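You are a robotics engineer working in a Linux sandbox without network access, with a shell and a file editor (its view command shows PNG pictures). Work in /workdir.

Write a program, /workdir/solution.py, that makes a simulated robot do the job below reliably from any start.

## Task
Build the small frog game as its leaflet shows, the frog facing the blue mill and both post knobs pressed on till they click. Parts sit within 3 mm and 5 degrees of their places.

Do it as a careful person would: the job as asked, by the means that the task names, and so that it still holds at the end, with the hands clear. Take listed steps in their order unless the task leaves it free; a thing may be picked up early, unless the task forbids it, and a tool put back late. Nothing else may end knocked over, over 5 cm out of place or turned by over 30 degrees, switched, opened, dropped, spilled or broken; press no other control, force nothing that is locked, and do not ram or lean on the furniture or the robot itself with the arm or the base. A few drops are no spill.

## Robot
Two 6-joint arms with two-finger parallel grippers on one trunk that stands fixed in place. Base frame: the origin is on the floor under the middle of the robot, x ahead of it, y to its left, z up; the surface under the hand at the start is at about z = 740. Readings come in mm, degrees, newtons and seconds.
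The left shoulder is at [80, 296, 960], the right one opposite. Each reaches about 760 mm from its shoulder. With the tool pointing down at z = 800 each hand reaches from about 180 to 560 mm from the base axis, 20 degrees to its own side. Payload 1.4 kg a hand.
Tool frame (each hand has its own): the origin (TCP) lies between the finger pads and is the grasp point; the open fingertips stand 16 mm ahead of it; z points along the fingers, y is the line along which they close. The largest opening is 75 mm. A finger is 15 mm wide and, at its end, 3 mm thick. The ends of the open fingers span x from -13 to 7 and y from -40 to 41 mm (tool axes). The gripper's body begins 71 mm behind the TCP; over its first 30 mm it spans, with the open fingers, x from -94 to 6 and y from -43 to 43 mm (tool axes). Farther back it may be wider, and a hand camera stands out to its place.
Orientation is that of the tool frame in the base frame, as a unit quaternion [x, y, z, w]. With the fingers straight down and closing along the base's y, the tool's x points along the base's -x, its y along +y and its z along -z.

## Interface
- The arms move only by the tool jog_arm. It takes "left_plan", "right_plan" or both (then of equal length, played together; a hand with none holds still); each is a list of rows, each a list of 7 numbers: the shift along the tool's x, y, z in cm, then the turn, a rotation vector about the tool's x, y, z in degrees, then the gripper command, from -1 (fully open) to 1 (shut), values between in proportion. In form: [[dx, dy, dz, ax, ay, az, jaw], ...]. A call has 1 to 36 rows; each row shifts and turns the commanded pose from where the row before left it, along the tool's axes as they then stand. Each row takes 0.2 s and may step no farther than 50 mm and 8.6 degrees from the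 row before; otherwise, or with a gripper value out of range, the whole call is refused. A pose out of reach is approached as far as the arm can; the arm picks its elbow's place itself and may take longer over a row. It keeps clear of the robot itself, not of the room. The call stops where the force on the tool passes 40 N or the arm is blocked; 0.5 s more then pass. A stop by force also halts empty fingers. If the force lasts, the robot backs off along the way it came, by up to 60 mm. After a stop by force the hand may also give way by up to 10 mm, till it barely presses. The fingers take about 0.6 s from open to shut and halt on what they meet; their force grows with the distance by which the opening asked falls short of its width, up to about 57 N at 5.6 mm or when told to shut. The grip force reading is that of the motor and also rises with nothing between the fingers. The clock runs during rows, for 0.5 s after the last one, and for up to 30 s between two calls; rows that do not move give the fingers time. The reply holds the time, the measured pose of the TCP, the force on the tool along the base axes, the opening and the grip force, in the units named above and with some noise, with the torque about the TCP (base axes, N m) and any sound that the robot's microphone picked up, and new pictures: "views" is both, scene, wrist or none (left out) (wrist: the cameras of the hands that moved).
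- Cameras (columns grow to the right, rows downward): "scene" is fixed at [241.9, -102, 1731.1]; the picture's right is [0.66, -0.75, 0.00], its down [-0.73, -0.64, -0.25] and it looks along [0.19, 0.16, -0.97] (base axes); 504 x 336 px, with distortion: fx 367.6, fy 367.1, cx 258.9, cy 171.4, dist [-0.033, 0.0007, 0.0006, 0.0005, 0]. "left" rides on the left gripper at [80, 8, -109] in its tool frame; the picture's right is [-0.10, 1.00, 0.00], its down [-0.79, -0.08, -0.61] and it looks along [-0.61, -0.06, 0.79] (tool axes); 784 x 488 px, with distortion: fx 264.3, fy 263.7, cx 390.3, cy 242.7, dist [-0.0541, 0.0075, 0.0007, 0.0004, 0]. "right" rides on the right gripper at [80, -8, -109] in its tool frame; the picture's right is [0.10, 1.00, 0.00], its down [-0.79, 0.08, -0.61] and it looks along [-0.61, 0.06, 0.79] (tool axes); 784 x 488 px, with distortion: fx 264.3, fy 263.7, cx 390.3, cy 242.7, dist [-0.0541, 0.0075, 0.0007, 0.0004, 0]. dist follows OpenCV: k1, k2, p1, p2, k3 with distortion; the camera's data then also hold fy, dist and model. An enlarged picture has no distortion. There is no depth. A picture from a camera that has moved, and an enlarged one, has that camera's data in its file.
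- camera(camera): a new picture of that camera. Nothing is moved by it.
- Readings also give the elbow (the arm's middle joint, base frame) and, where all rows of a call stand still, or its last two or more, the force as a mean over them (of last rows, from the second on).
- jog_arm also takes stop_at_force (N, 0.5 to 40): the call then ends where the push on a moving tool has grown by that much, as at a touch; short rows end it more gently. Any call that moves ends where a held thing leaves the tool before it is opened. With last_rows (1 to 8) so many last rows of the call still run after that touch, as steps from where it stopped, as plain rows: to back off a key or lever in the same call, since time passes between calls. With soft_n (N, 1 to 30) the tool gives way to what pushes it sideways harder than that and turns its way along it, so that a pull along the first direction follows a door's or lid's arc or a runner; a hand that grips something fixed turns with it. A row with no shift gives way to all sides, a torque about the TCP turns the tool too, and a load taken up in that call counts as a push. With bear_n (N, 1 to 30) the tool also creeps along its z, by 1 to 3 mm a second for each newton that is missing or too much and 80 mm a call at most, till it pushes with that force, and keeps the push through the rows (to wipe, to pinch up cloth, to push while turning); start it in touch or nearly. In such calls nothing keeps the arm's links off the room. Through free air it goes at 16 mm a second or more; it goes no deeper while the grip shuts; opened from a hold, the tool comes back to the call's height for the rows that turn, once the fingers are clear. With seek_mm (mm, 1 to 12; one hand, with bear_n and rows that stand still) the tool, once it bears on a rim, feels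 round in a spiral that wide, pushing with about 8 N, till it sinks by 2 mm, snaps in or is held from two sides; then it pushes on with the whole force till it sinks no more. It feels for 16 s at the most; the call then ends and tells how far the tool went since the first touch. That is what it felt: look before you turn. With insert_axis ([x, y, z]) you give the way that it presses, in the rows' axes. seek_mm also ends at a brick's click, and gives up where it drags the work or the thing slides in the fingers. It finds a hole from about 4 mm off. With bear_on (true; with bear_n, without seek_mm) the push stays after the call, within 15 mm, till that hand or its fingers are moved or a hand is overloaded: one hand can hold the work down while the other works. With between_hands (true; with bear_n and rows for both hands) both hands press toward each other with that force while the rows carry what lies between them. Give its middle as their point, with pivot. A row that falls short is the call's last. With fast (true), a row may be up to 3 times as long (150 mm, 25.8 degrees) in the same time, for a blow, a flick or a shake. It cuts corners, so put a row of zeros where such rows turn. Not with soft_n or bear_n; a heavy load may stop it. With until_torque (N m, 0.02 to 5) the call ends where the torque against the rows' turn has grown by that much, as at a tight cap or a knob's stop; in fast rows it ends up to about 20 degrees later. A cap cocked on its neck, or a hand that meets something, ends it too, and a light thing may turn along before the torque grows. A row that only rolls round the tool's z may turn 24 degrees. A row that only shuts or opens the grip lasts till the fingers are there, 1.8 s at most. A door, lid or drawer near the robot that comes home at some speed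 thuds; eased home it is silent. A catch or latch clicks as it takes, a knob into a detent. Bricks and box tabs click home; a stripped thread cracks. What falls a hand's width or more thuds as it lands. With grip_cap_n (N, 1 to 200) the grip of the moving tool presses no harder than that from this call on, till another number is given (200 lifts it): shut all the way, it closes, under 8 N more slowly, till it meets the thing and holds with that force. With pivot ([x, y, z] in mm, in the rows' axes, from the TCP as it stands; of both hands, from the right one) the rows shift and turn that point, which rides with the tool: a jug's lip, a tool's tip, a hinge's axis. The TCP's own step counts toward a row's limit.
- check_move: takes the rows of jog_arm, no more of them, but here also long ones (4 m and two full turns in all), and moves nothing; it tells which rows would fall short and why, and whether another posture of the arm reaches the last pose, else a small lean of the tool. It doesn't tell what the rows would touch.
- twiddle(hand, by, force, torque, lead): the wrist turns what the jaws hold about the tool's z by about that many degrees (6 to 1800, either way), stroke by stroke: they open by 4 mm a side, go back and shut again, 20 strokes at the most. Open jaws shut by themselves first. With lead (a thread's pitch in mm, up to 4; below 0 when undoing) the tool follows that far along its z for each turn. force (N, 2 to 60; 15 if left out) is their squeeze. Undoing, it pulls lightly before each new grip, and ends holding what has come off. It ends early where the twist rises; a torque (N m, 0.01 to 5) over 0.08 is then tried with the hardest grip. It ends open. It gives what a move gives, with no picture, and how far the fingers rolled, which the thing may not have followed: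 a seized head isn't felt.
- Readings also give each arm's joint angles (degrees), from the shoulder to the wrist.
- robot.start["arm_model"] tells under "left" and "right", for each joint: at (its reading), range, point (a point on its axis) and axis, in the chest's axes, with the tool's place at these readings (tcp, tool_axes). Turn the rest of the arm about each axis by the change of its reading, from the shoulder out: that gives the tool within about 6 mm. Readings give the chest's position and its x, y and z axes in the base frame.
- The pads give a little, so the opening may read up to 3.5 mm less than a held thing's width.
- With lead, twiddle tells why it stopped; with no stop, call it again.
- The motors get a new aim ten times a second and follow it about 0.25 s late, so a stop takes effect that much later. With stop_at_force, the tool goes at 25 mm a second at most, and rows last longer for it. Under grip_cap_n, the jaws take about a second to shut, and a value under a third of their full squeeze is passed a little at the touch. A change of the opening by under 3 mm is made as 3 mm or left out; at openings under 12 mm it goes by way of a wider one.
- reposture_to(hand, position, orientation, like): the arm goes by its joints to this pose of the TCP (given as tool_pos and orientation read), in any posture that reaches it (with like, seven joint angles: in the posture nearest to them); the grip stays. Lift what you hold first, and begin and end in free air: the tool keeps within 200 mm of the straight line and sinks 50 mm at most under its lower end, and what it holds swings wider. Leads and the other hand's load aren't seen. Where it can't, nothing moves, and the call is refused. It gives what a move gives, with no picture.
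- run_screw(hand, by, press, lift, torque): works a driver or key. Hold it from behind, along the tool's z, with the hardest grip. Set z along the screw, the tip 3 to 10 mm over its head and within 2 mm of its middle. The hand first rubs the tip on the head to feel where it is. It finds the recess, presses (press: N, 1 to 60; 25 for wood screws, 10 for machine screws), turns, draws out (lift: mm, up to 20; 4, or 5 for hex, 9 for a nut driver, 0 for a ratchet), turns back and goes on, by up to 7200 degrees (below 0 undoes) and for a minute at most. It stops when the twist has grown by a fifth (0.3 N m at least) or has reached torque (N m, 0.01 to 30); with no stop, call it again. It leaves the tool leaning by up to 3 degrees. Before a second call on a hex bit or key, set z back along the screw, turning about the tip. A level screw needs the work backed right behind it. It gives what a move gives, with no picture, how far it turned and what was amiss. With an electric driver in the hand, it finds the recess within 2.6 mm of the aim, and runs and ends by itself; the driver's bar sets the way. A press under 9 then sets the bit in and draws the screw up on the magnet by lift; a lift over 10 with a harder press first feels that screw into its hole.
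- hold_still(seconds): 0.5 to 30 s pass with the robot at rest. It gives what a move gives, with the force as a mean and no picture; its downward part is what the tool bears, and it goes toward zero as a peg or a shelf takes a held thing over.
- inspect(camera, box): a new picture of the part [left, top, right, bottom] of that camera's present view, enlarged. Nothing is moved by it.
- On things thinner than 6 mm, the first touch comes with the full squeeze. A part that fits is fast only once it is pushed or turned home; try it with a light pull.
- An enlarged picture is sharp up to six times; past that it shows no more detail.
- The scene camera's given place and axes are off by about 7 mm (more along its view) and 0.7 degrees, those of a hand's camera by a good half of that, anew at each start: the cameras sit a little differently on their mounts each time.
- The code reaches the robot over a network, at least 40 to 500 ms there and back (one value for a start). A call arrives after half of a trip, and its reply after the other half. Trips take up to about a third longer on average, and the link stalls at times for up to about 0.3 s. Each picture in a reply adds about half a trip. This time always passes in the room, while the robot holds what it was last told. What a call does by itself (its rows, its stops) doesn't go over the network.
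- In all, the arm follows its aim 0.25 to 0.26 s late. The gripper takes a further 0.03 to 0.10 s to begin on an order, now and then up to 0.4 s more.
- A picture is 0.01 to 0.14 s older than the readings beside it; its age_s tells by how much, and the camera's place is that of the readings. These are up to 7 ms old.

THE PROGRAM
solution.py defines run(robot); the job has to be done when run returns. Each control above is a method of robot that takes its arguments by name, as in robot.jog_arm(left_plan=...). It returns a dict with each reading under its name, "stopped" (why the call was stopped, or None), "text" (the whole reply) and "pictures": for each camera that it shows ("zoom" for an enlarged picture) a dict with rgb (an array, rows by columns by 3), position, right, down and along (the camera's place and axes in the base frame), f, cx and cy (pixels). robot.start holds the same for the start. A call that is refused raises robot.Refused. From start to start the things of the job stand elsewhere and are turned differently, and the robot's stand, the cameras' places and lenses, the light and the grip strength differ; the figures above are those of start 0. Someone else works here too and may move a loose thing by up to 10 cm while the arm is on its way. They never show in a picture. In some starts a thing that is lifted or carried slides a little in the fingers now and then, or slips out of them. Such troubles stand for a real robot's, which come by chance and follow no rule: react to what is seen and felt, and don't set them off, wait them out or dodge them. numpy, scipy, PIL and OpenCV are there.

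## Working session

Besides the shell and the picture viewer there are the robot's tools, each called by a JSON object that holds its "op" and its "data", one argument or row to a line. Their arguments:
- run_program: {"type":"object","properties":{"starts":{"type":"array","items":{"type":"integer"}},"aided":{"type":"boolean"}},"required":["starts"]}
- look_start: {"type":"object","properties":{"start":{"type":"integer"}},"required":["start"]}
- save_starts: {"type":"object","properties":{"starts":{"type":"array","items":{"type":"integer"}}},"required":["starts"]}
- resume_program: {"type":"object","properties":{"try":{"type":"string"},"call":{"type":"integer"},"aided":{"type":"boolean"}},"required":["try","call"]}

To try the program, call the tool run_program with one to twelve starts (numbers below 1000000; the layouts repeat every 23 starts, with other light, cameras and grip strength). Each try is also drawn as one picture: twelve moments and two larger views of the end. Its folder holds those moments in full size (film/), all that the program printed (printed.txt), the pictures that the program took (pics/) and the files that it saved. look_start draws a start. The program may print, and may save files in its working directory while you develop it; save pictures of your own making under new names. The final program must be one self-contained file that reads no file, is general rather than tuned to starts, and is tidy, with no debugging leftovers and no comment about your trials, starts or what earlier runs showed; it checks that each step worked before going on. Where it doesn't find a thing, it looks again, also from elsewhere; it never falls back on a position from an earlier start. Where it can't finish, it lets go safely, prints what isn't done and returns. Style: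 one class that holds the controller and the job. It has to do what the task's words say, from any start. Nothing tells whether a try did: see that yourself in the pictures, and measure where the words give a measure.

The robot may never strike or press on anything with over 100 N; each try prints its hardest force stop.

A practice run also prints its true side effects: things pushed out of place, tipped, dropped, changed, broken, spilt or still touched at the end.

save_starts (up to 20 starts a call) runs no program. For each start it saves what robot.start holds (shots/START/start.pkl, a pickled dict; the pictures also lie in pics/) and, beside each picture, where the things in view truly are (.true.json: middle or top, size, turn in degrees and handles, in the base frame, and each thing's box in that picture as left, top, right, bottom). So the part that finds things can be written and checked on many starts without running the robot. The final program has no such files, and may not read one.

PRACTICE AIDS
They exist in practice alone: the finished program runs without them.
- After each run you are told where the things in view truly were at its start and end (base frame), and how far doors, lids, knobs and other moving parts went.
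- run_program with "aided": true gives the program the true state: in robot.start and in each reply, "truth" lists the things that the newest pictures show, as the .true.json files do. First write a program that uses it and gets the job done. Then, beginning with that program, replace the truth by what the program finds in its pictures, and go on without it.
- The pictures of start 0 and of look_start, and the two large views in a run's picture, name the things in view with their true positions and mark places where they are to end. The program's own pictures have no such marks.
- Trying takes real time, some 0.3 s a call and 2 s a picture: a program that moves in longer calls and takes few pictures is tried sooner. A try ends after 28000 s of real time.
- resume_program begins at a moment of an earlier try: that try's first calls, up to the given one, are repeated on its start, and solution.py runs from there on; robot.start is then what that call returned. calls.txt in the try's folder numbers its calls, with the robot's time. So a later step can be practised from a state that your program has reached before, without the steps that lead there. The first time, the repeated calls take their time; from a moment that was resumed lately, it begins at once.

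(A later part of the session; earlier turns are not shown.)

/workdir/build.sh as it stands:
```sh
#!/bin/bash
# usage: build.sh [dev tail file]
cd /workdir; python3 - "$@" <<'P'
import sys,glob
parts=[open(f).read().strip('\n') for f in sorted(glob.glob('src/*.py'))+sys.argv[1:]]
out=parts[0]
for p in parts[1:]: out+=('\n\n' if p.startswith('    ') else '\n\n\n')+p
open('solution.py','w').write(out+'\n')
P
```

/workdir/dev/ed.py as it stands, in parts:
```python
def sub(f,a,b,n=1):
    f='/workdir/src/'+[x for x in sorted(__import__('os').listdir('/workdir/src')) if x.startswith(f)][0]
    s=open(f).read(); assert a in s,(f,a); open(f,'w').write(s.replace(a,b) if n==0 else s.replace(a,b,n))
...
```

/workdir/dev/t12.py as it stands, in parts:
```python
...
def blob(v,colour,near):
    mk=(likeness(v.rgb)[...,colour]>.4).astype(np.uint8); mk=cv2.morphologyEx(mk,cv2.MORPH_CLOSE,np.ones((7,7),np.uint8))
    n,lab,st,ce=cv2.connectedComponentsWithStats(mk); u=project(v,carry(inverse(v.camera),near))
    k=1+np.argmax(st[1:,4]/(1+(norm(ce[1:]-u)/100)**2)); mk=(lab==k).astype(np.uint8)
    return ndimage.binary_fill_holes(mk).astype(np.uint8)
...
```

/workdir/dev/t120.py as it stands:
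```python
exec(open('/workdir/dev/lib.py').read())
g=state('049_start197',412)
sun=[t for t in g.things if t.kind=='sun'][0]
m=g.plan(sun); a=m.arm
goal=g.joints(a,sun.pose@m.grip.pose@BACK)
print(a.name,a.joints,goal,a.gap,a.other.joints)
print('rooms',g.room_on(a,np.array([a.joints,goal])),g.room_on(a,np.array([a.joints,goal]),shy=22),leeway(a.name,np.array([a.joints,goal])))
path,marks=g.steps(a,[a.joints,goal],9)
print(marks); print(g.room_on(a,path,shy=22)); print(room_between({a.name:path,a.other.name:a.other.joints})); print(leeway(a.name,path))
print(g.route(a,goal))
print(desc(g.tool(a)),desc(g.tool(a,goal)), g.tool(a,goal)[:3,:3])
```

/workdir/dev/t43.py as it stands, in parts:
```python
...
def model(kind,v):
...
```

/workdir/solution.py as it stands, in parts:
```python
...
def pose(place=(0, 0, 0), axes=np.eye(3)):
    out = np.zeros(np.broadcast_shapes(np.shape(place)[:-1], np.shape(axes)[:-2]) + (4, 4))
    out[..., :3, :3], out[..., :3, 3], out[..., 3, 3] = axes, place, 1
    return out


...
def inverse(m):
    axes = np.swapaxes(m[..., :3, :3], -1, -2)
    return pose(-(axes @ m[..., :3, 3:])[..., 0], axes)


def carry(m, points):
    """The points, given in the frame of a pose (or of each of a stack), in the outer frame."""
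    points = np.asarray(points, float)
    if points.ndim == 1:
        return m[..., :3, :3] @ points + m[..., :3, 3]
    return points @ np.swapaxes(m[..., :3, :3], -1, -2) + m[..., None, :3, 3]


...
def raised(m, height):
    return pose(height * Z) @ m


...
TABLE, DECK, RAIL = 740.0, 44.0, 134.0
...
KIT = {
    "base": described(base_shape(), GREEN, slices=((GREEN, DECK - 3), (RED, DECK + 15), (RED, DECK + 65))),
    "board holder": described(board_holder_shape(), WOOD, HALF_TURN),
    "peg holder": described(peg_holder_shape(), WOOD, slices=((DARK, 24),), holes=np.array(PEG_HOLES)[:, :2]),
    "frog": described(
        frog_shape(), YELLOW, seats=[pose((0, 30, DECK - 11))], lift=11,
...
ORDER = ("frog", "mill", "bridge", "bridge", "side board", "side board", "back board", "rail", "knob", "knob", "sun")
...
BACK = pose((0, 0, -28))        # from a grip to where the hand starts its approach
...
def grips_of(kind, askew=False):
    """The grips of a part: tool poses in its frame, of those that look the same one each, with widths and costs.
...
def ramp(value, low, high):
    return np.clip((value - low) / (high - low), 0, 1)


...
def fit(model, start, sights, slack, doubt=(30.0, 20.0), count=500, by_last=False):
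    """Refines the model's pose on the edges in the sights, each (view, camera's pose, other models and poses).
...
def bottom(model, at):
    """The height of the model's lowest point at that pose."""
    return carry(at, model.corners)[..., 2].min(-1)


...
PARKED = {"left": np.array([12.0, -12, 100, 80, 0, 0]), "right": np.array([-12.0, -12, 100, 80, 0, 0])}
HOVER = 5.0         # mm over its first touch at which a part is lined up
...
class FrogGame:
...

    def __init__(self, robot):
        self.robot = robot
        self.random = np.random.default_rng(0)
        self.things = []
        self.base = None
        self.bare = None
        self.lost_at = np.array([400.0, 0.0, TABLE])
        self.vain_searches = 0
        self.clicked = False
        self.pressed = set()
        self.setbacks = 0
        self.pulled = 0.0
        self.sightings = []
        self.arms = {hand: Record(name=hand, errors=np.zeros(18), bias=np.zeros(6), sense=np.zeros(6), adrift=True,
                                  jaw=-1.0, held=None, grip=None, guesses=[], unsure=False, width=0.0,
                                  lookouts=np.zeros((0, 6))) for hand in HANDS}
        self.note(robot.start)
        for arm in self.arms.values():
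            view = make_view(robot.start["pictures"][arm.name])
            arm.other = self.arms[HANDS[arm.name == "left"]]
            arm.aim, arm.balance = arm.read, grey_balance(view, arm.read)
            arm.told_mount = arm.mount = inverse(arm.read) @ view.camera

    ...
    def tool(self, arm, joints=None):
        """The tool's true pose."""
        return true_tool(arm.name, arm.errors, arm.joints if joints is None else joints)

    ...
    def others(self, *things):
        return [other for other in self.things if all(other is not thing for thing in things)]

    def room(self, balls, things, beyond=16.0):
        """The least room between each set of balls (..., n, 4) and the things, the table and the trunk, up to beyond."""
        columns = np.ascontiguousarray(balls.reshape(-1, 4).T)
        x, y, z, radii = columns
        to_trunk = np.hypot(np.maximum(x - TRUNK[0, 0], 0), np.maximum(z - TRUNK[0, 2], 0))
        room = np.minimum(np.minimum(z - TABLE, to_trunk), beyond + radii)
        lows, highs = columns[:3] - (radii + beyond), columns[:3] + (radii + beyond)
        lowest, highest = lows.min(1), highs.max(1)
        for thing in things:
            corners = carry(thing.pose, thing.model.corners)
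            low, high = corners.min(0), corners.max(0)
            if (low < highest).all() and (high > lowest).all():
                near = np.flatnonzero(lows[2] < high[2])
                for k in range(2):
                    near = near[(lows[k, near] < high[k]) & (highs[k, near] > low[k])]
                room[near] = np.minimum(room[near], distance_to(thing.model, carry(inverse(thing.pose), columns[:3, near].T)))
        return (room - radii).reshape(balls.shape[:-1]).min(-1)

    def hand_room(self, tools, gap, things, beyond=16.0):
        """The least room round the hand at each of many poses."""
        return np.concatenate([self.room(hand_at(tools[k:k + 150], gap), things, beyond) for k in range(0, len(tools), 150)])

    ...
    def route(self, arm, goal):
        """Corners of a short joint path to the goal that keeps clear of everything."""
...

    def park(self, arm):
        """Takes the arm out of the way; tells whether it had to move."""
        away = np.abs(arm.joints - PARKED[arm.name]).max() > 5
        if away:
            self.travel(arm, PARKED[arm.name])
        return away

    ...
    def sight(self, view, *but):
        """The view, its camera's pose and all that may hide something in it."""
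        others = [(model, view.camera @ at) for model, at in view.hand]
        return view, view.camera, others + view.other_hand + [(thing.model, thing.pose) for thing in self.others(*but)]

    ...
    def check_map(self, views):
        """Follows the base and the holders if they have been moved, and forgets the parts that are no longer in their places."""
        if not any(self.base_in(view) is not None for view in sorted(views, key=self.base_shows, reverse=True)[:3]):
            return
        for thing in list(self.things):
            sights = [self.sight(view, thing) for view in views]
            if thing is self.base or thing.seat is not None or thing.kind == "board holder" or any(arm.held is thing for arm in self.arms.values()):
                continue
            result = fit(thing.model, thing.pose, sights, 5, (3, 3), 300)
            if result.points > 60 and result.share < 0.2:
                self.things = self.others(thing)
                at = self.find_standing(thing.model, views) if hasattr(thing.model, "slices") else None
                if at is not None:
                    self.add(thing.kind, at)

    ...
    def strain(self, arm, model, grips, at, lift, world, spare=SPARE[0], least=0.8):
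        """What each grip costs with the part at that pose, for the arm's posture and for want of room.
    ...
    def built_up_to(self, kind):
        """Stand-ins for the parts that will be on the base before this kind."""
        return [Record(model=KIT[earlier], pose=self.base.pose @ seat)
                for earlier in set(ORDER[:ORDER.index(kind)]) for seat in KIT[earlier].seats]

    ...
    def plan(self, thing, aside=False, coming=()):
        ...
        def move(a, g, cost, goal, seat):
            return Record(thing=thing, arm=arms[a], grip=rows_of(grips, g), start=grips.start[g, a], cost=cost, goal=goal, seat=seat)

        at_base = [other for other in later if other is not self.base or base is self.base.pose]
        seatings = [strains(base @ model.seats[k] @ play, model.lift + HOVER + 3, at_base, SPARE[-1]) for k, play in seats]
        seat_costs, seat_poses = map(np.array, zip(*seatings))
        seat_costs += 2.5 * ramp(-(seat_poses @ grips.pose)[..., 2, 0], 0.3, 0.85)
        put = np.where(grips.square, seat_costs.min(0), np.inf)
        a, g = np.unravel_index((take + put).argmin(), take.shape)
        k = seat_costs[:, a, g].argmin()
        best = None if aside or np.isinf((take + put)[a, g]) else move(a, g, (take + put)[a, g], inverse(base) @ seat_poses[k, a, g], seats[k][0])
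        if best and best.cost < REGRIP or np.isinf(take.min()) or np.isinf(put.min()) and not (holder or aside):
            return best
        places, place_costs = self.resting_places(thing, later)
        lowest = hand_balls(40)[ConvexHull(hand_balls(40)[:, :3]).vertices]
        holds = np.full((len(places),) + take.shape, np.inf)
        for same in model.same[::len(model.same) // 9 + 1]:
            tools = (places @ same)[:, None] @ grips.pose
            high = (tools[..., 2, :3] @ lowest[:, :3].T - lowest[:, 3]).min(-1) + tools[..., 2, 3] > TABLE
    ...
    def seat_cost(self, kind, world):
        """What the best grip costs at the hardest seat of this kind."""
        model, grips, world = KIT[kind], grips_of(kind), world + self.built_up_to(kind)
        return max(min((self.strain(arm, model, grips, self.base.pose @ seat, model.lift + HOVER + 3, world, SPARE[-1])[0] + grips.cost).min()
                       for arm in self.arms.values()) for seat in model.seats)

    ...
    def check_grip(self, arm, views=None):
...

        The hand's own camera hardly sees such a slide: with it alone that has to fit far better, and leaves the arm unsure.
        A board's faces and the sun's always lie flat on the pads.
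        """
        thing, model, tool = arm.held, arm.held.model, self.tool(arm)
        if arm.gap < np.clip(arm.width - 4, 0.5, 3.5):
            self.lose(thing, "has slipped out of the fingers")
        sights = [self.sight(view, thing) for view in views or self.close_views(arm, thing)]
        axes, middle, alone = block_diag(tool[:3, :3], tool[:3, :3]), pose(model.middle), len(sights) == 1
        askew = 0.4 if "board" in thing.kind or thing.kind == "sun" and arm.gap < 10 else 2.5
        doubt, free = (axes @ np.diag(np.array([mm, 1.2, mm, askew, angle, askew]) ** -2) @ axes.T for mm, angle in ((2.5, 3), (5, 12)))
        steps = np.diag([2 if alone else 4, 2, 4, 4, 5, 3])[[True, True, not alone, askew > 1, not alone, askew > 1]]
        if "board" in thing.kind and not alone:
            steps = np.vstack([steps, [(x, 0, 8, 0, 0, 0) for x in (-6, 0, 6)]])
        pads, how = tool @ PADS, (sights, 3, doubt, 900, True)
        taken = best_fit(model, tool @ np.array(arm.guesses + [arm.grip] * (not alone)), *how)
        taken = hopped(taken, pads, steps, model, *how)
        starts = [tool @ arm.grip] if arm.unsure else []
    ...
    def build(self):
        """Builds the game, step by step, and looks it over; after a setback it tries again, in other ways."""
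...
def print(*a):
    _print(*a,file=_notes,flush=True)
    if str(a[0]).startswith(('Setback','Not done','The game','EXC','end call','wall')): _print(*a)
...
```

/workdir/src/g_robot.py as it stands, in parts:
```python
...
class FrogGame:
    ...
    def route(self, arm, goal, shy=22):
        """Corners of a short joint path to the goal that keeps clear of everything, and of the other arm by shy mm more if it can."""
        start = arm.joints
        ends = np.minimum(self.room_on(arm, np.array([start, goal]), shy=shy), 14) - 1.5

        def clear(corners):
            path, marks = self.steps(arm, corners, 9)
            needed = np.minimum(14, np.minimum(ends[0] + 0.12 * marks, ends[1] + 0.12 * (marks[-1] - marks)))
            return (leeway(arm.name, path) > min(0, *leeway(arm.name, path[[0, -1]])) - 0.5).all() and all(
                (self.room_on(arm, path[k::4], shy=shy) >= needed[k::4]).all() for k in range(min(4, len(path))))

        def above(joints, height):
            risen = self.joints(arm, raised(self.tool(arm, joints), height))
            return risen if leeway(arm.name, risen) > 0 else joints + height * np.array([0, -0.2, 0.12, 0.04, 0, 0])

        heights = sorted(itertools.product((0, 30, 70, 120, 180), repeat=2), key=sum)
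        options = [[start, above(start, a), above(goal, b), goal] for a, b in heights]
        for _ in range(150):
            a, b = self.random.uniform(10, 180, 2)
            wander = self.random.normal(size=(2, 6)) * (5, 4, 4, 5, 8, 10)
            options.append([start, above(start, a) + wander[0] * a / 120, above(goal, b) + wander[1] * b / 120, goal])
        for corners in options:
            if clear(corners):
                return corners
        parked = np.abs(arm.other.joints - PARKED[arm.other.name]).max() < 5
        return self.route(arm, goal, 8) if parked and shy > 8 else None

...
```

```bash
cd /workdir && export OMP_NUM_THREADS=1 && cat > final.sh <<'E'
#!/bin/bash
cd /workdir; ./build.sh; python3 - <<'P'
import re,ast,collections
s=''.join(l for l in open('solution.py') if '# DEV' not in l)
s=re.sub(r'\n{4,}','\n\n\n',s)
open('solution.py','w').write(s)
t=ast.parse(s)
loads=collections.Counter(n.id for n in ast.walk(t) if isinstance(n,ast.Name) and isinstance(n.ctx,ast.Load))
attrs=collections.Counter(n.attr for n in ast.walk(t) if isinstance(n,ast.Attribute) and isinstance(n.ctx,ast.Load))
for n in t.body:
    if isinstance(n,ast.FunctionDef) and not loads[n.name]: print('unused function',n.name)
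    if isinstance(n,ast.Assign):
        for m in ast.walk(n.targets[0]):
            if isinstance(m,ast.Name) and not loads[m.id]: print('unused const',m.id)
    if isinstance(n,(ast.Import,ast.ImportFrom)):
        for a in n.names:
            if not loads[a.asname or a.name]: print('unused import',a.name)
    if isinstance(n,ast.ClassDef):
        for f in n.body:
            if isinstance(f,ast.FunctionDef) and not attrs[f.name] and f.name!='__init__': print('unused method',f.name)
for f in ast.walk(t):
    if isinstance(f,ast.FunctionDef):
        l={n.id for n in ast.walk(f) if isinstance(n,ast.Name) and isinstance(n.ctx,ast.Load)}
        st={n.id for n in ast.walk(f) if isinstance(n,ast.Name) and isinstance(n.ctx,ast.Store)}|{a.arg for a in f.args.args}
        for x in st-l-{'_','self'}: print('unused local',f.name,x)
for n in ast.walk(t):
    if isinstance(n,ast.Attribute) and isinstance(n.ctx,ast.Store) and not attrs[n.attr]: print('attr never read',n.attr,n.lineno)
print(len(s.splitlines()),'lines; longest',max(map(len,s.splitlines())))
P
grep -n "print(\|open(\|pickle\|truth" solution.py
E
chmod +x final.sh; ./final.sh; python3 -c "import solution; print('ok')"; awk 'length>150' solution.py | wc -l; awk 'length>140' solution.py | wc -l; grep -n "#" solution.py | grep -v "# -----" | cut -c1-170
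```

```text
unused function run
unused local room y
unused local check_grip middle
2509 lines; longest 161
2473:            print("Setback:", trouble)
2505:        print("Not done: " + ", ".join(self.to_do()) if self.to_do() else "The game is built.")
ok
4
21
296:# A model stands on z = 0. The base's x runs along its width and its tall posts are at +y.
396:# slices: level cuts, each (colour, z), by which it is searched for.
397:# seats: the part's poses on the base. plays: turns that it may have there. lift: how far above its seat it first meets the base.
398:# pinches: where it may be gripped, each (middle, closing axis, width, what that grip costs). touchy: more, which have to be square.
399:# rests: turns from upright in which it may be put on the table, each with a cost.
453:SPARE = (15, 12, 9)             # mm by which the fingers open beyond a part's width; in a tight seat, less
454:PADS = pose((0, 0, 10))         # where the fingertips press
455:EYE = np.array([80, 0, -109])   # about where the camera sits
456:BACK = pose((0, 0, -28))        # from a grip to where the hand starts its approach
545:WOBBLE = 2.0        # mm by which views from different postures disagree
546:ROUGH = 0.2         # mm by which a model's edges may be off
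547:SHADE = np.float32(1 / 64)      # the unit in which a view keeps its colours
751:PLAY = np.array([0.15, 0.04, 0, 0, 0.05, 0.03])       # degrees by which a link trails its motor
752:GIVE = np.array([0, 0.05, 0.1, 0.3, 0.8, 0.3])        # degrees for each N m
753:SOFT = np.repeat((0.72, 5.7), 3)                      # degrees by which a motor yields to each N m
754:WEIGHTS = ((1, (0, 0, 150), 11.8), (2, (0, 0, 140), 8.8), (3, (0, 0, 50), 3.9), (5, (10, 0, 50), 9.8))     # link, where, N
755:MOST_SLIP = 8.0     # degrees of a joint that an error of the arm's footing can amount to
756:TRUNK = np.array([(167, 411, 849), (30, 288, 1022)])        # the outer corners of the robot's two blocks
1170:FRICTION = np.array([0.19, 0.65, 0.48, 0.32, 0.29, 0.24])   # degrees by which a moving joint trails its aim
1172:HOVER = 5.0         # mm over its first touch at which a part is lined up
1173:STANDING = np.diag(np.array([6, 6, 4.5, 2, 2, 4]) ** -2.0)   # how well the pose of a part on the map is known
1174:MOVED = 14.0        # mm by which the base has to seem off its place to count as moved
1175:MOST_PULL = 100.0   # mm by which the base may be drawn nearer
1176:REGRIP = 4.0        # what putting a part down and taking it anew costs in a plan
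```

```bash
cd /workdir && grep -v "# DEV" src/*.py | awk -F: '{l=$0; sub(/^[^:]*:/,"",l); if (length(l)>140) print substr($1,5,1) "|" l}'; cat dev/ed.py
```

```text
c|    """The model with its main colour, the turns that leave it looking the same or (about the hub) nearly so, and what else is known of it."""
c|            alike = {key: np.array([value] * len(tools)) for key, value in dict(width=wide, square=not askew, middle=middle, axis=axis).items()}
d|        ramp(warm, 0.16, 0.11) * ramp(warm + pale, -0.08, -0.03) * ramp(cold, -0.5, -0.38) * ramp(cold - pale, -0.03, -0.1) * ramp(light, 35, 65),
f|    """A mask, over the table's grid, of the wood on which nothing unknown stands: between the things and, well within its edges, beside them."""
h|            alike = [(shape([p]), t.pose) for t in self.things for p in t.model.pieces if p.colour == colour or t is self.base and p.colour == WOOD]
h|            spots += [Record(colour=colour, point=point, rank=k - wanted, views=[]) for k, (point, strength) in enumerate(found) if strength > 0.12]
h|        seats = [(KIT[kind].colour_of, carry(self.base.pose @ KIT[kind].seats[k], KIT[kind].middle)) for kind in set(kinds) for k in self.free_seats(kind)]
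h|            sizes = {KIT[kind].colour_of: max(44, 1.1 * KIT[kind].radius) for kind in sorted(self.missing(), key=lambda kind: KIT[kind].radius)}
h|                blobs = [blob for blob in (blob_at(sight, spot.colour, spot.point, sizes[spot.colour], covers) for sight in sights) if blob.mask.any()]
h|                kinds = [kind for kind in dict.fromkeys(ORDER) if KIT[kind].colour_of == spot.colour and KIT[kind].radius < sizes[spot.colour]]
h|                    results.append(max(((recognise(KIT[kind], spot.point, blobs, sights, self.things), kind) for kind in kinds), key=lambda pair: pair[0].merit))
h|            if thing is self.base or thing.seat is not None or thing.kind == "board holder" or any(arm.held is thing for arm in self.arms.values()):
i|            for rise, back, gap in ((0, 0, wide), (0, 0, width), (0, 0.5, wide), (0, 1, wide), (min(lift / 2, 16), 0, width), (lift, 0, width)):
i|                    rooms[good] = np.minimum(rooms[good], self.hand_room(raised(tools[good], rise) @ pose(back * BACK[:3, 3]), gap, world, 7))
i|            blind = np.any([hidden(other.model, carry(inverse(other.pose), middle), carry(inverse(other.pose), eyes)) for other in world], 0)
i|        best = None if aside or np.isinf((take + put)[a, g]) else move(a, g, (take + put)[a, g], inverse(base) @ seat_poses[k, a, g], seats[k][0])
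i|        return max(min((self.strain(arm, model, grips, self.base.pose @ seat, model.lift + HOVER + 3, world, SPARE[-1])[0] + grips.cost).min()
j|            twins = [result.pose @ twin for twin in model.twins if bottom(model, result.pose @ twin) > min(bottom(model, result.pose), TABLE + 2) - 4]
j|        staying = [holder] + [thing for thing in self.loose("side board", "back board") if thing is not arm.held and gap_between(thing, holder) < 3]
j|            starts += [pose(mm * ray) @ pads @ spin(angle * Y) @ inverse(pads) @ taken.pose for mm in depths for angle in (-14, -7, 0, 7, 14)]
j|                rooms = np.minimum(self.hand_room(raised(tools[good], 22), 0, self.things), 6 + self.hand_room(tools[good], 0, self.others(self.base)))
def sub(f,a,b,n=1):
    f='/workdir/src/'+[x for x in sorted(__import__('os').listdir('/workdir/src')) if x.startswith(f)][0]
    s=open(f).read(); assert a in s,(f,a); open(f,'w').write(s.replace(a,b) if n==0 else s.replace(a,b,n))
def redef(f,name,text):
    """replace the def/method of that name"""
    import re
    f='/workdir/src/'+[x for x in sorted(__import__('os').listdir('/workdir/src')) if x.startswith(f)][0]
    s=open(f).read(); m=re.search(r'^( *)def %s\('%name,s,re.M); ind=m.group(1)
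    e=re.search(r'\n\n+(?=%s\S|\S)'%ind,s[m.start():]); end=m.start()+e.start() if e else len(s.rstrip('\n'))
    open(f,'w').write(s[:m.start()]+text.strip('\n')+s[end:] if text else s[:m.start()]+s[end:].lstrip('\n'))
```

```bash
cd /workdir && export OMP_NUM_THREADS=1 && cp solution.py /tmp/before.py && python3 - <<'E'
exec(open('/workdir/dev/ed.py').read())
sub('c','''    """The model with its main colour, the turns that leave it looking the same or (about the hub) nearly so, and what else is known of it."""''','''    """The model with its main colour, the turns that leave it looking the same or (about the hub) nearly so, and more facts."""''')
sub('c','''len(tools)) for key, value in dict(''','''len(tools))
                     for key, value in dict(''')
sub('d',''' * ramp(cold, -0.5, -0.38) * ramp(cold - pale''','''
        * ramp(cold, -0.5, -0.38) * ramp(cold - pale''')
sub('f','''of the wood on which nothing unknown stands: between the things and, well within its edges, beside them."""''','''of the bare wood: between the things and, well within its edges, beside them."""''')
sub('h','''for p in t.model.pieces if p.colour == colour or t is self.base''','''for p in t.model.pieces
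                     if p.colour == colour or t is self.base''')
sub('h','''views=[]) for k, (point, strength)''','''views=[])
                      for k, (point, strength)''')
sub('h','''KIT[kind].middle)) for kind in set(kinds)''','''KIT[kind].middle))
                 for kind in set(kinds)''')
sub('h','''KIT[kind].radius) for kind in sorted(''','''KIT[kind].radius)
                     for kind in sorted(''')
sub('h','''for sight in sights) if blob.mask.any()]''','''for sight in sights)
                         if blob.mask.any()]''')
sub('h','''dict.fromkeys(ORDER) if KIT''','''dict.fromkeys(ORDER)
                         if KIT''')
sub('h','''for kind in kinds), key=lambda pair''','''for kind in kinds),
                                       key=lambda pair''')
sub('h','''        for thing in list(self.things):
            sights = [self.sight(view, thing) for view in views]
            if thing is self.base or thing.seat is not None or thing.kind == "board holder" or any(arm.held is thing for arm in self.arms.values()):
                continue
            result = fit(thing.model, thing.pose, sights, 5, (3, 3), 300)''','''        for thing in self.others(self.base, *(arm.held for arm in self.arms.values())):
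            if thing.seat is not None or thing.kind == "board holder":
                continue
            result = fit(thing.model, thing.pose, [self.sight(view, thing) for view in views], 5, (3, 3), 300)''')
sub('i','''(0, 1, wide), (min(lift''','''(0, 1, wide),
                                    (min(lift''')
sub('i','''                    rooms[good] = np.minimum(rooms[good], self.hand_room(raised(tools[good], rise) @ pose(back * BACK[:3, 3]), gap, world, 7))''','''                    on_the_way = raised(tools[good], rise) @ pose(back * BACK[:3, 3])
                    rooms[good] = np.minimum(rooms[good], self.hand_room(on_the_way, gap, world, 7))''')
sub('i','''carry(inverse(other.pose), eyes)) for other in world], 0)''','''carry(inverse(other.pose), eyes))
                            for other in world], 0)''')
sub('i','''        k = seat_costs[:, a, g].argmin()
        best = None if aside or np.isinf((take + put)[a, g]) else move(a, g, (take + put)[a, g], inverse''','''        k, direct = seat_costs[:, a, g].argmin(), (take + put)[a, g]
        best = None if aside or np.isinf(direct) else move(a, g, direct, inverse''')
sub('i','''        model, grips, world = KIT[kind], grips_of(kind), world + self.built_up_to(kind)
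        return max(min((self.strain(arm, model, grips, self.base.pose @ seat, model.lift + HOVER + 3, world''','''        model, grips, lift, world = KIT[kind], grips_of(kind), KIT[kind].lift + HOVER + 3, world + self.built_up_to(kind)
        return max(min((self.strain(arm, model, grips, self.base.pose @ seat, lift, world''')
sub('j','''            twins = [result.pose @ twin for twin in model.twins if bottom(model, result.pose @ twin) > min(bottom(model, result.pose), TABLE + 2) - 4]''','''            floor = min(bottom(model, result.pose), TABLE + 2) - 4
            twins = [result.pose @ twin for twin in model.twins if bottom(model, result.pose @ twin) > floor]''')
sub('j','''"back board") if thing is not arm.held and gap''','''"back board")
                              if thing is not arm.held and gap''')
sub('j','''@ taken.pose for mm in depths for angle''','''@ taken.pose
                       for mm in depths for angle''')
sub('j','''0, self.things), 6 + self.hand_room''','''0, self.things),
                                   6 + self.hand_room''')
sub('j','''        axes, middle, alone = block_diag(tool[:3, :3], tool[:3, :3]), pose(model.middle), len(sights) == 1
''','''        axes, alone = block_diag(tool[:3, :3], tool[:3, :3]), len(sights) == 1
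        middle = pose(model.middle)  # DEV
''')
sub('g','x, y, z, radii = columns','x, _, z, radii = columns')
sub('g','''        parked = np.abs(arm.other.joints - PARKED[arm.other.name]).max() < 5
        return self.route(arm, goal, 8) if parked and shy > 8 else None''','''        return self.route(arm, goal, 8) if self.parked(arm.other) and shy > 8 else None''')
sub('g','''    def park(self, arm):
        """Takes the arm out of the way; tells whether it had to move."""
        away = np.abs(arm.joints - PARKED[arm.name]).max() > 5
''','''    def parked(self, arm):
        return np.abs(arm.joints - PARKED[arm.name]).max() < 5

    def park(self, arm):
        """Takes the arm out of the way; tells whether it had to move."""
        away = not self.parked(arm)
''')
E
./final.sh; python3 -c "import solution; print('ok')"; python3 dev/t120.py | tail -5 | cut -c1-100; cp solution.py /workdir/dev/final_a.py
```

```text
unused function run
2526 lines; longest 140
2490:            print("Setback:", trouble)
2522:        print("Not done: " + ", ".join(self.to_do()) if self.to_do() else "The game is built.")
ok
[31.49 31.4  29.23 26.61 24.06 21.62 19.31 17.17 15.22]
[array([-60.42,  42.41,  61.99,  39.62,  -7.12, -78.82]), array([-60.42,  42.41,  61.99,  39.62,  -7
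(338.5 -204.1 873.3 y-157.0 t146.3) (345.5 -217.0 806.0 y-157.1 t146.6) [[-0.89 -0.22  0.39]
 [-0.38  0.84 -0.39]
 [-0.24 -0.5  -0.83]]
```

{"op": "run_program", "data": {
  "starts": [207,208,209,210,211,212,213,214]
}}

```text
start 207: the program ran to its end; ended at 1177 s after 608 calls; force stops 0; side effects: none; picture: runs/050_start207/film.png
truly, at the start (base frame, mm): small frog game base middle [455.0, 20.0, 818.0], turned -90.0 degrees; brass frog middle [477.0, -213.0, 765.0], turned -116.0 degrees; blue mill middle [301.0, -242.0, 753.0], turned -146.0 degrees; yellow bridge middle [335.0, 41.0, 763.0], turned 122.0 degrees; sloping side board middle [452.0, 225.0, 785.0], turned 7.0 degrees; yellow bridge middle [617.0, -80.0, 760.0], turned 89.0 degrees; sloping side board middle [447.0, 263.0, 785.0], turned 7.0 degrees; lettered back board middle [442.0, 301.0, 794.0], turned 7.0 degrees; top rail middle [298.0, 69.0, 746.0], turned -87.0 degrees; yellow sun middle [593.0, 33.0, 766.0], turned -24.0 degrees; post knob middle [584.0, 109.0, 753.0], turned 119.0 degrees; post knob middle [355.0, 161.0, 753.0], turned 141.0 degrees; board holder middle [447.0, 263.0, 754.0], turned 7.0 degrees; peg holder middle [449.0, -151.0, 752.0], turned -83.0 degrees; piston wing nut middle [430.0, 570.0, 751.0], turned -90.0 degrees; brass follower middle [340.0, 600.0, 745.0], turned -90.0 degrees
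truly, at the end (base frame, mm): small frog game base middle [433.0, 22.0, 818.0], turned -94.0 degrees; brass frog middle [458.0, 20.0, 797.0], turned -95.0 degrees; blue mill middle [383.0, 25.0, 807.0], turned -94.0 degrees; yellow bridge middle [388.0, 83.0, 794.0], turned 86.0 degrees; sloping side board middle [440.0, 121.0, 820.0], turned -4.0 degrees; yellow bridge middle [379.0, -33.0, 794.0], turned 86.0 degrees; sloping side board middle [427.0, -77.0, 820.0], turned -4.0 degrees; lettered back board middle [517.0, 16.0, 829.0], turned -94.0 degrees; top rail middle [517.0, 15.0, 881.0], turned -94.0 degrees; yellow sun middle [517.0, 15.0, 903.0], turned -95.0 degrees; post knob middle [510.0, -83.0, 901.0], turned -136.0 degrees; post knob middle [524.0, 114.0, 901.0], turned 152.0 degrees; board holder middle [447.0, 264.0, 754.0], turned 7.0 degrees; peg holder middle [449.0, -151.0, 752.0], turned -83.0 degrees; piston wing nut middle [430.0, 570.0, 751.0], turned -90.0 degrees; scrap tray middle [550.0, 570.0, 753.0], turned -90.0 degrees
Setback: the left arm was stopped on its way
The game is built.

start 208: the program ran to its end; ended at 1212 s after 549 calls; force stops 0; side effects: none; picture: runs/050_start208/film.png
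truly, at the start (base frame, mm): small frog game base middle [455.0, -80.0, 818.0], turned -90.0 degrees; brass frog middle [308.0, -13.0, 777.0], turned -76.0 degrees; blue mill middle [510.0, -351.0, 753.0], turned 38.0 degrees; yellow bridge middle [431.0, -336.0, 760.0], turned -166.0 degrees; sloping side board middle [457.0, 72.0, 785.0], turned 9.0 degrees; yellow bridge middle [647.0, -306.0, 760.0], turned 126.0 degrees; sloping side board middle [451.0, 109.0, 785.0], turned 9.0 degrees; lettered back board middle [445.0, 147.0, 794.0], turned 9.0 degrees; top rail middle [316.0, -44.0, 746.0], turned -83.0 degrees; yellow sun middle [371.0, -356.0, 766.0], turned -135.0 degrees; post knob middle [504.0, 253.0, 753.0], turned 42.0 degrees; post knob middle [595.0, 32.0, 753.0], turned 137.0 degrees; peg holder middle [415.0, -260.0, 752.0], turned -90.0 degrees; brass follower middle [340.0, 500.0, 745.0], turned -90.0 degrees; piston wing nut middle [430.0, 470.0, 751.0], turned -90.0 degrees; piston spacer middle [340.0, 600.0, 752.0], turned -90.0 degrees
truly, at the end (base frame, mm): small frog game base middle [455.0, -80.0, 818.0], turned -90.0 degrees; brass frog middle [479.0, -81.0, 797.0], turned -90.0 degrees; blue mill middle [406.0, -81.0, 807.0], turned 90.0 degrees; yellow bridge middle [405.0, -138.0, 794.0], turned 90.0 degrees; sloping side board middle [456.0, 18.0, 820.0], turned 0.0 degrees; yellow bridge middle [405.0, -23.0, 794.0], turned 90.0 degrees; sloping side board middle [456.0, -179.0, 820.0], turned 0.0 degrees; lettered back board middle [539.0, -79.0, 829.0], turned 90.0 degrees; top rail middle [539.0, -80.0, 881.0], turned 90.0 degrees; yellow sun middle [539.0, -80.0, 903.0], turned 90.0 degrees; post knob middle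 [539.0, 19.0, 901.0], turned 96.0 degrees; post knob middle [539.0, -179.0, 901.0], turned 91.0 degrees; peg holder middle [415.0, -260.0, 752.0], turned -90.0 degrees; piston spacer middle [340.0, 600.0, 752.0], turned -90.0 degrees; scrap tray middle [550.0, 470.0, 753.0], turned -90.0 degrees; board holder middle [450.0, 107.0, 754.0], turned 9.0 degrees
Setback: the knob is not where it was
The game is built.

start 209: the program ran to its end; ended at 1288 s after 571 calls; force stops 0; side effects: none; picture: runs/050_start209/film.png
truly, at the start (base frame, mm): small frog game base middle [399.0, 40.0, 818.0], turned -90.0 degrees; brass frog middle [382.0, -233.0, 759.0], turned 20.0 degrees; blue mill middle [531.0, -267.0, 753.0], turned -105.0 degrees; yellow bridge middle [217.0, -116.0, 760.0], turned -101.0 degrees; sloping side board middle [415.0, 202.0, 785.0], turned -5.0 degrees; yellow bridge middle [461.0, -224.0, 760.0], turned 45.0 degrees; sloping side board middle [418.0, 240.0, 785.0], turned -5.0 degrees; lettered back board middle [421.0, 278.0, 794.0], turned -5.0 degrees; top rail middle [260.0, 16.0, 746.0], turned -91.0 degrees; yellow sun middle [453.0, -105.0, 757.0], turned -83.0 degrees; post knob middle [468.0, 330.0, 753.0], turned 112.0 degrees; post knob middle [232.0, 175.0, 753.0], turned -18.0 degrees; board holder middle [418.0, 240.0, 754.0], turned -5.0 degrees; peg holder middle [365.0, -160.0, 752.0], turned -90.0 degrees
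truly, at the end (base frame, mm): small frog game base middle [399.0, 40.0, 818.0], turned -90.0 degrees; brass frog middle [424.0, 40.0, 797.0], turned -90.0 degrees; blue mill middle [349.0, 40.0, 807.0], turned -90.0 degrees; yellow bridge middle [349.0, 98.0, 794.0], turned -92.0 degrees; sloping side board middle [399.0, -60.0, 820.0], turned 0.0 degrees; yellow bridge middle [348.0, -18.0, 794.0], turned 89.0 degrees; sloping side board middle [398.0, 138.0, 820.0], turned 0.0 degrees; lettered back board middle [483.0, 38.0, 829.0], turned -90.0 degrees; top rail middle [483.0, 39.0, 881.0], turned -90.0 degrees; yellow sun middle [483.0, 39.0, 903.0], turned -91.0 degrees; post knob middle [483.0, 138.0, 901.0], turned 18.0 degrees; post knob middle [482.0, -60.0, 901.0], turned 139.0 degrees; board holder middle [418.0, 240.0, 754.0], turned -5.0 degrees; peg holder middle [365.0, -160.0, 752.0], turned -90.0 degrees; scrap tray middle [500.0, 570.0, 753.0], turned -90.0 degrees; piston spacer middle [290.0, 700.0, 752.0], turned -90.0 degrees
Setback: the frog is not where it was
The game is built.

start 210: the program ran to its end; ended at 1329 s after 597 calls; force stops 0; side effects: none; picture: runs/050_start210/film.png
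truly, at the start (base frame, mm): small frog game base middle [476.0, -19.0, 818.0], turned 88.0 degrees; brass frog middle [473.0, -264.0, 762.0], turned -93.0 degrees; blue mill middle [392.0, -312.0, 753.0], turned -128.0 degrees; yellow bridge middle [273.0, -290.0, 760.0], turned -71.0 degrees; sloping side board middle [444.0, 178.0, 785.0], turned 14.0 degrees; yellow bridge middle [586.0, -271.0, 760.0], turned 97.0 degrees; sloping side board middle [435.0, 215.0, 785.0], turned 14.0 degrees; lettered back board middle [425.0, 252.0, 794.0], turned 14.0 degrees; top rail middle [283.0, -11.0, 746.0], turned -88.0 degrees; yellow sun middle [335.0, -96.0, 766.0], turned -57.0 degrees; post knob middle [297.0, 131.0, 753.0], turned -172.0 degrees; post knob middle [578.0, 172.0, 753.0], turned -64.0 degrees; brass follower middle [340.0, 550.0, 745.0], turned -90.0 degrees; piston wing nut middle [430.0, 520.0, 751.0], turned -90.0 degrees; piston spacer middle [340.0, 650.0, 752.0], turned -90.0 degrees; board holder middle [435.0, 215.0, 754.0], turned 14.0 degrees
truly, at the end (base frame, mm): small frog game base middle [476.0, -20.0, 818.0], turned 88.0 degrees; brass frog middle [451.0, -19.0, 797.0], turned 89.0 degrees; blue mill middle [526.0, -20.0, 807.0], turned -93.0 degrees; yellow bridge middle [528.0, 36.0, 794.0], turned 88.0 degrees; sloping side board middle [479.0, 79.0, 820.0], turned 178.0 degrees; yellow bridge middle [525.0, -79.0, 794.0], turned 88.0 degrees; sloping side board middle [474.0, -118.0, 820.0], turned 178.0 degrees; lettered back board middle [393.0, -18.0, 829.0], turned -92.0 degrees; top rail middle [393.0, -16.0, 881.0], turned -92.0 degrees; yellow sun middle [393.0, -16.0, 903.0], turned -92.0 degrees; post knob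 middle [396.0, 82.0, 901.0], turned -176.0 degrees; post knob middle [389.0, -116.0, 901.0], turned -73.0 degrees; board holder middle [435.0, 215.0, 754.0], turned 14.0 degrees; peg holder middle [429.0, -210.0, 752.0], turned -89.0 degrees; scrap tray middle [550.0, 520.0, 753.0], turned -90.0 degrees
Setback: the bridge has slipped out of the fingers
Setback: no clear way for the left arm
Setback: no clear way for the left arm
Setback: no clear way for the left arm
Setback: no clear way for the left arm
Setback: no clear way for the left arm
The game is built.

start 211: the program ran to its end; ended at 934 s after 474 calls; force stops 0; side effects: none; picture: runs/050_start211/film.png
truly, at the start (base frame, mm): small frog game base middle [470.0, -27.0, 818.0], turned -95.0 degrees; brass frog middle [272.0, -111.0, 777.0], turned -72.0 degrees; blue mill middle [568.0, -291.0, 753.0], turned -64.0 degrees; yellow bridge middle [607.0, -198.0, 760.0], turned 123.0 degrees; sloping side board middle [438.0, 158.0, 785.0], turned -5.0 degrees; yellow bridge middle [451.0, -289.0, 760.0], turned -16.0 degrees; sloping side board middle [442.0, 195.0, 785.0], turned -5.0 degrees; lettered back board middle [445.0, 233.0, 794.0], turned -5.0 degrees; top rail middle [283.0, -42.0, 746.0], turned -88.0 degrees; yellow sun middle [427.0, -250.0, 766.0], turned -179.0 degrees; post knob middle [319.0, 308.0, 753.0], turned -100.0 degrees; post knob middle [620.0, 202.0, 753.0], turned 24.0 degrees; peg holder middle [415.0, -210.0, 752.0], turned -90.0 degrees; board holder middle [442.0, 195.0, 754.0], turned -5.0 degrees
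truly, at the end (base frame, mm): small frog game base middle [470.0, -27.0, 818.0], turned -95.0 degrees; brass frog middle [494.0, -30.0, 797.0], turned -96.0 degrees; blue mill middle [420.0, -23.0, 807.0], turned 85.0 degrees; yellow bridge middle [425.0, 36.0, 794.0], turned 85.0 degrees; sloping side board middle [479.0, 72.0, 820.0], turned -5.0 degrees; yellow bridge middle [415.0, -80.0, 794.0], turned 84.0 degrees; sloping side board middle [461.0, -126.0, 820.0], turned -6.0 degrees; lettered back board middle [554.0, -34.0, 829.0], turned -95.0 degrees; top rail middle [553.0, -35.0, 881.0], turned 85.0 degrees; yellow sun middle [554.0, -35.0, 903.0], turned 85.0 degrees; post knob middle [563.0, 64.0, 901.0], turned -85.0 degrees; post knob middle [544.0, -133.0, 901.0], turned 42.0 degrees; peg holder middle [415.0, -210.0, 752.0], turned -90.0 degrees; board holder middle [442.0, 195.0, 754.0], turned -5.0 degrees; piston wing nut middle [430.0, 520.0, 751.0], turned -90.0 degrees; scrap tray middle [550.0, 520.0, 753.0], turned -90.0 degrees
The game is built.

start 212: the program ran to its end; ended at 880 s after 462 calls; force stops 0; side effects: none; picture: runs/050_start212/film.png
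truly, at the start (base frame, mm): small frog game base middle [467.0, -92.0, 818.0], turned -96.0 degrees; brass frog middle [451.0, -329.0, 764.0], turned -26.0 degrees; blue mill middle [542.0, -355.0, 753.0], turned 99.0 degrees; yellow bridge middle [294.0, -351.0, 760.0], turned 12.0 degrees; sloping side board middle [437.0, 99.0, 785.0], turned -1.0 degrees; yellow bridge middle [353.0, -337.0, 760.0], turned 123.0 degrees; sloping side board middle [437.0, 137.0, 785.0], turned -1.0 degrees; lettered back board middle [438.0, 175.0, 794.0], turned -1.0 degrees; top rail middle [298.0, -87.0, 746.0], turned -95.0 degrees; yellow sun middle [274.0, -268.0, 766.0], turned -114.0 degrees; post knob middle [568.0, 282.0, 753.0], turned -131.0 degrees; post knob middle [316.0, 94.0, 753.0], turned 101.0 degrees; peg holder middle [415.0, -260.0, 752.0], turned -90.0 degrees; board holder middle [437.0, 137.0, 754.0], turned -1.0 degrees
truly, at the end (base frame, mm): small frog game base middle [467.0, -92.0, 818.0], turned -96.0 degrees; brass frog middle [492.0, -95.0, 797.0], turned -96.0 degrees; blue mill middle [418.0, -87.0, 807.0], turned -96.0 degrees; yellow bridge middle [412.0, -144.0, 794.0], turned 84.0 degrees; sloping side board middle [479.0, 6.0, 820.0], turned -6.0 degrees; yellow bridge middle [424.0, -28.0, 794.0], turned -96.0 degrees; sloping side board middle [457.0, -190.0, 820.0], turned -6.0 degrees; lettered back board middle [551.0, -101.0, 829.0], turned 83.0 degrees; top rail middle [552.0, -102.0, 881.0], turned 84.0 degrees; yellow sun middle [552.0, -102.0, 903.0], turned 84.0 degrees; post knob middle [562.0, -3.0, 901.0], turned -122.0 degrees; post knob middle [540.0, -200.0, 901.0], turned -54.0 degrees; peg holder middle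 [415.0, -260.0, 752.0], turned -90.0 degrees; board holder middle [436.0, 133.0, 754.0], turned 0.0 degrees; scrap tray middle [550.0, 470.0, 753.0], turned -90.0 degrees
Setback: the bridge does not lie as it seemed to
The game is built.

start 213: the program ran to its end; ended at 1137 s after 548 calls; force stops 0; side effects: none; picture: runs/050_start213/film.png
truly, at the start (base frame, mm): small frog game base middle [446.0, 58.0, 818.0], turned -94.0 degrees; brass frog middle [310.0, -201.0, 764.0], turned 63.0 degrees; blue mill middle [389.0, -224.0, 753.0], turned 103.0 degrees; yellow bridge middle [275.0, -47.0, 760.0], turned -55.0 degrees; sloping side board middle [526.0, 272.0, 785.0], turned -25.0 degrees; yellow bridge middle [456.0, -166.0, 760.0], turned 30.0 degrees; sloping side board middle [542.0, 306.0, 785.0], turned -25.0 degrees; lettered back board middle [557.0, 341.0, 794.0], turned -25.0 degrees; top rail middle [312.0, 70.0, 746.0], turned -90.0 degrees; yellow sun middle [603.0, 81.0, 766.0], turned -132.0 degrees; post knob middle [289.0, 306.0, 753.0], turned 91.0 degrees; post knob middle [342.0, 290.0, 753.0], turned 65.0 degrees; peg holder middle [415.0, -110.0, 752.0], turned -90.0 degrees; board holder middle [542.0, 306.0, 754.0], turned -25.0 degrees
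truly, at the end (base frame, mm): small frog game base middle [446.0, 58.0, 818.0], turned -94.0 degrees; brass frog middle [471.0, 56.0, 797.0], turned -94.0 degrees; blue mill middle [397.0, 60.0, 807.0], turned 86.0 degrees; yellow bridge middle [392.0, 4.0, 794.0], turned -94.0 degrees; sloping side board middle [454.0, 157.0, 820.0], turned -4.0 degrees; yellow bridge middle [401.0, 119.0, 794.0], turned 85.0 degrees; sloping side board middle [439.0, -41.0, 820.0], turned -4.0 degrees; lettered back board middle [529.0, 50.0, 829.0], turned -94.0 degrees; top rail middle [531.0, 51.0, 881.0], turned -94.0 degrees; yellow sun middle [531.0, 52.0, 903.0], turned 86.0 degrees; post knob middle [538.0, 150.0, 901.0], turned 141.0 degrees; post knob middle [522.0, -48.0, 901.0], turned 80.0 degrees; peg holder middle [415.0, -110.0, 752.0], turned -90.0 degrees; board holder middle [540.0, 305.0, 754.0], turned -24.0 degrees
Setback: the sun is not where it was
Setback: the right arm was stopped on its way
The game is built.

start 214: the program ran to its end; ended at 1014 s after 543 calls; force stops 0; side effects: none; picture: runs/050_start214/film.png
truly, at the start (base frame, mm): small frog game base middle [403.0, 26.0, 818.0], turned -94.0 degrees; brass frog middle [393.0, -160.0, 776.0], turned -88.0 degrees; blue mill middle [503.0, -264.0, 753.0], turned 60.0 degrees; yellow bridge middle [254.0, 24.0, 773.0], turned 67.0 degrees; sloping side board middle [420.0, 193.0, 785.0], turned -13.0 degrees; yellow bridge middle [228.0, -122.0, 760.0], turned -122.0 degrees; sloping side board middle [428.0, 230.0, 785.0], turned -13.0 degrees; lettered back board middle [436.0, 267.0, 794.0], turned -13.0 degrees; top rail middle [253.0, 75.0, 746.0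], turned -90.0 degrees; yellow sun middle [499.0, -130.0, 776.0], turned 167.0 degrees; post knob middle [232.0, 256.0, 753.0], turned -155.0 degrees; post knob middle [309.0, 284.0, 753.0], turned 32.0 degrees; peg holder middle [394.0, -160.0, 752.0], turned -88.0 degrees; board holder middle [428.0, 230.0, 754.0], turned -13.0 degrees; frog game leaflet middle [685.0, 112.0, 873.0], turned -75.0 degrees
truly, at the end (base frame, mm): small frog game base middle [403.0, 27.0, 818.0], turned -94.0 degrees; brass frog middle [428.0, 25.0, 797.0], turned -94.0 degrees; blue mill middle [353.0, 31.0, 807.0], turned 86.0 degrees; yellow bridge middle [350.0, -28.0, 794.0], turned 86.0 degrees; sloping side board middle [410.0, 125.0, 820.0], turned -4.0 degrees; yellow bridge middle [358.0, 88.0, 794.0], turned -94.0 degrees; sloping side board middle [396.0, -73.0, 820.0], turned -4.0 degrees; lettered back board middle [488.0, 19.0, 829.0], turned -94.0 degrees; top rail middle [487.0, 20.0, 881.0], turned 86.0 degrees; yellow sun middle [487.0, 20.0, 903.0], turned 86.0 degrees; post knob middle [480.0, -78.0, 901.0], turned 16.0 degrees; post knob middle [494.0, 119.0, 901.0], turned -98.0 degrees; board holder middle [428.0, 231.0, 754.0], turned -13.0 degrees; peg holder middle [392.0, -160.0, 752.0], turned -88.0 degrees; piston wing nut middle [380.0, 570.0, 751.0], turned -90.0 degrees; brass follower middle [290.0, 600.0, 745.0], turned -90.0 degrees
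The game is built.
```

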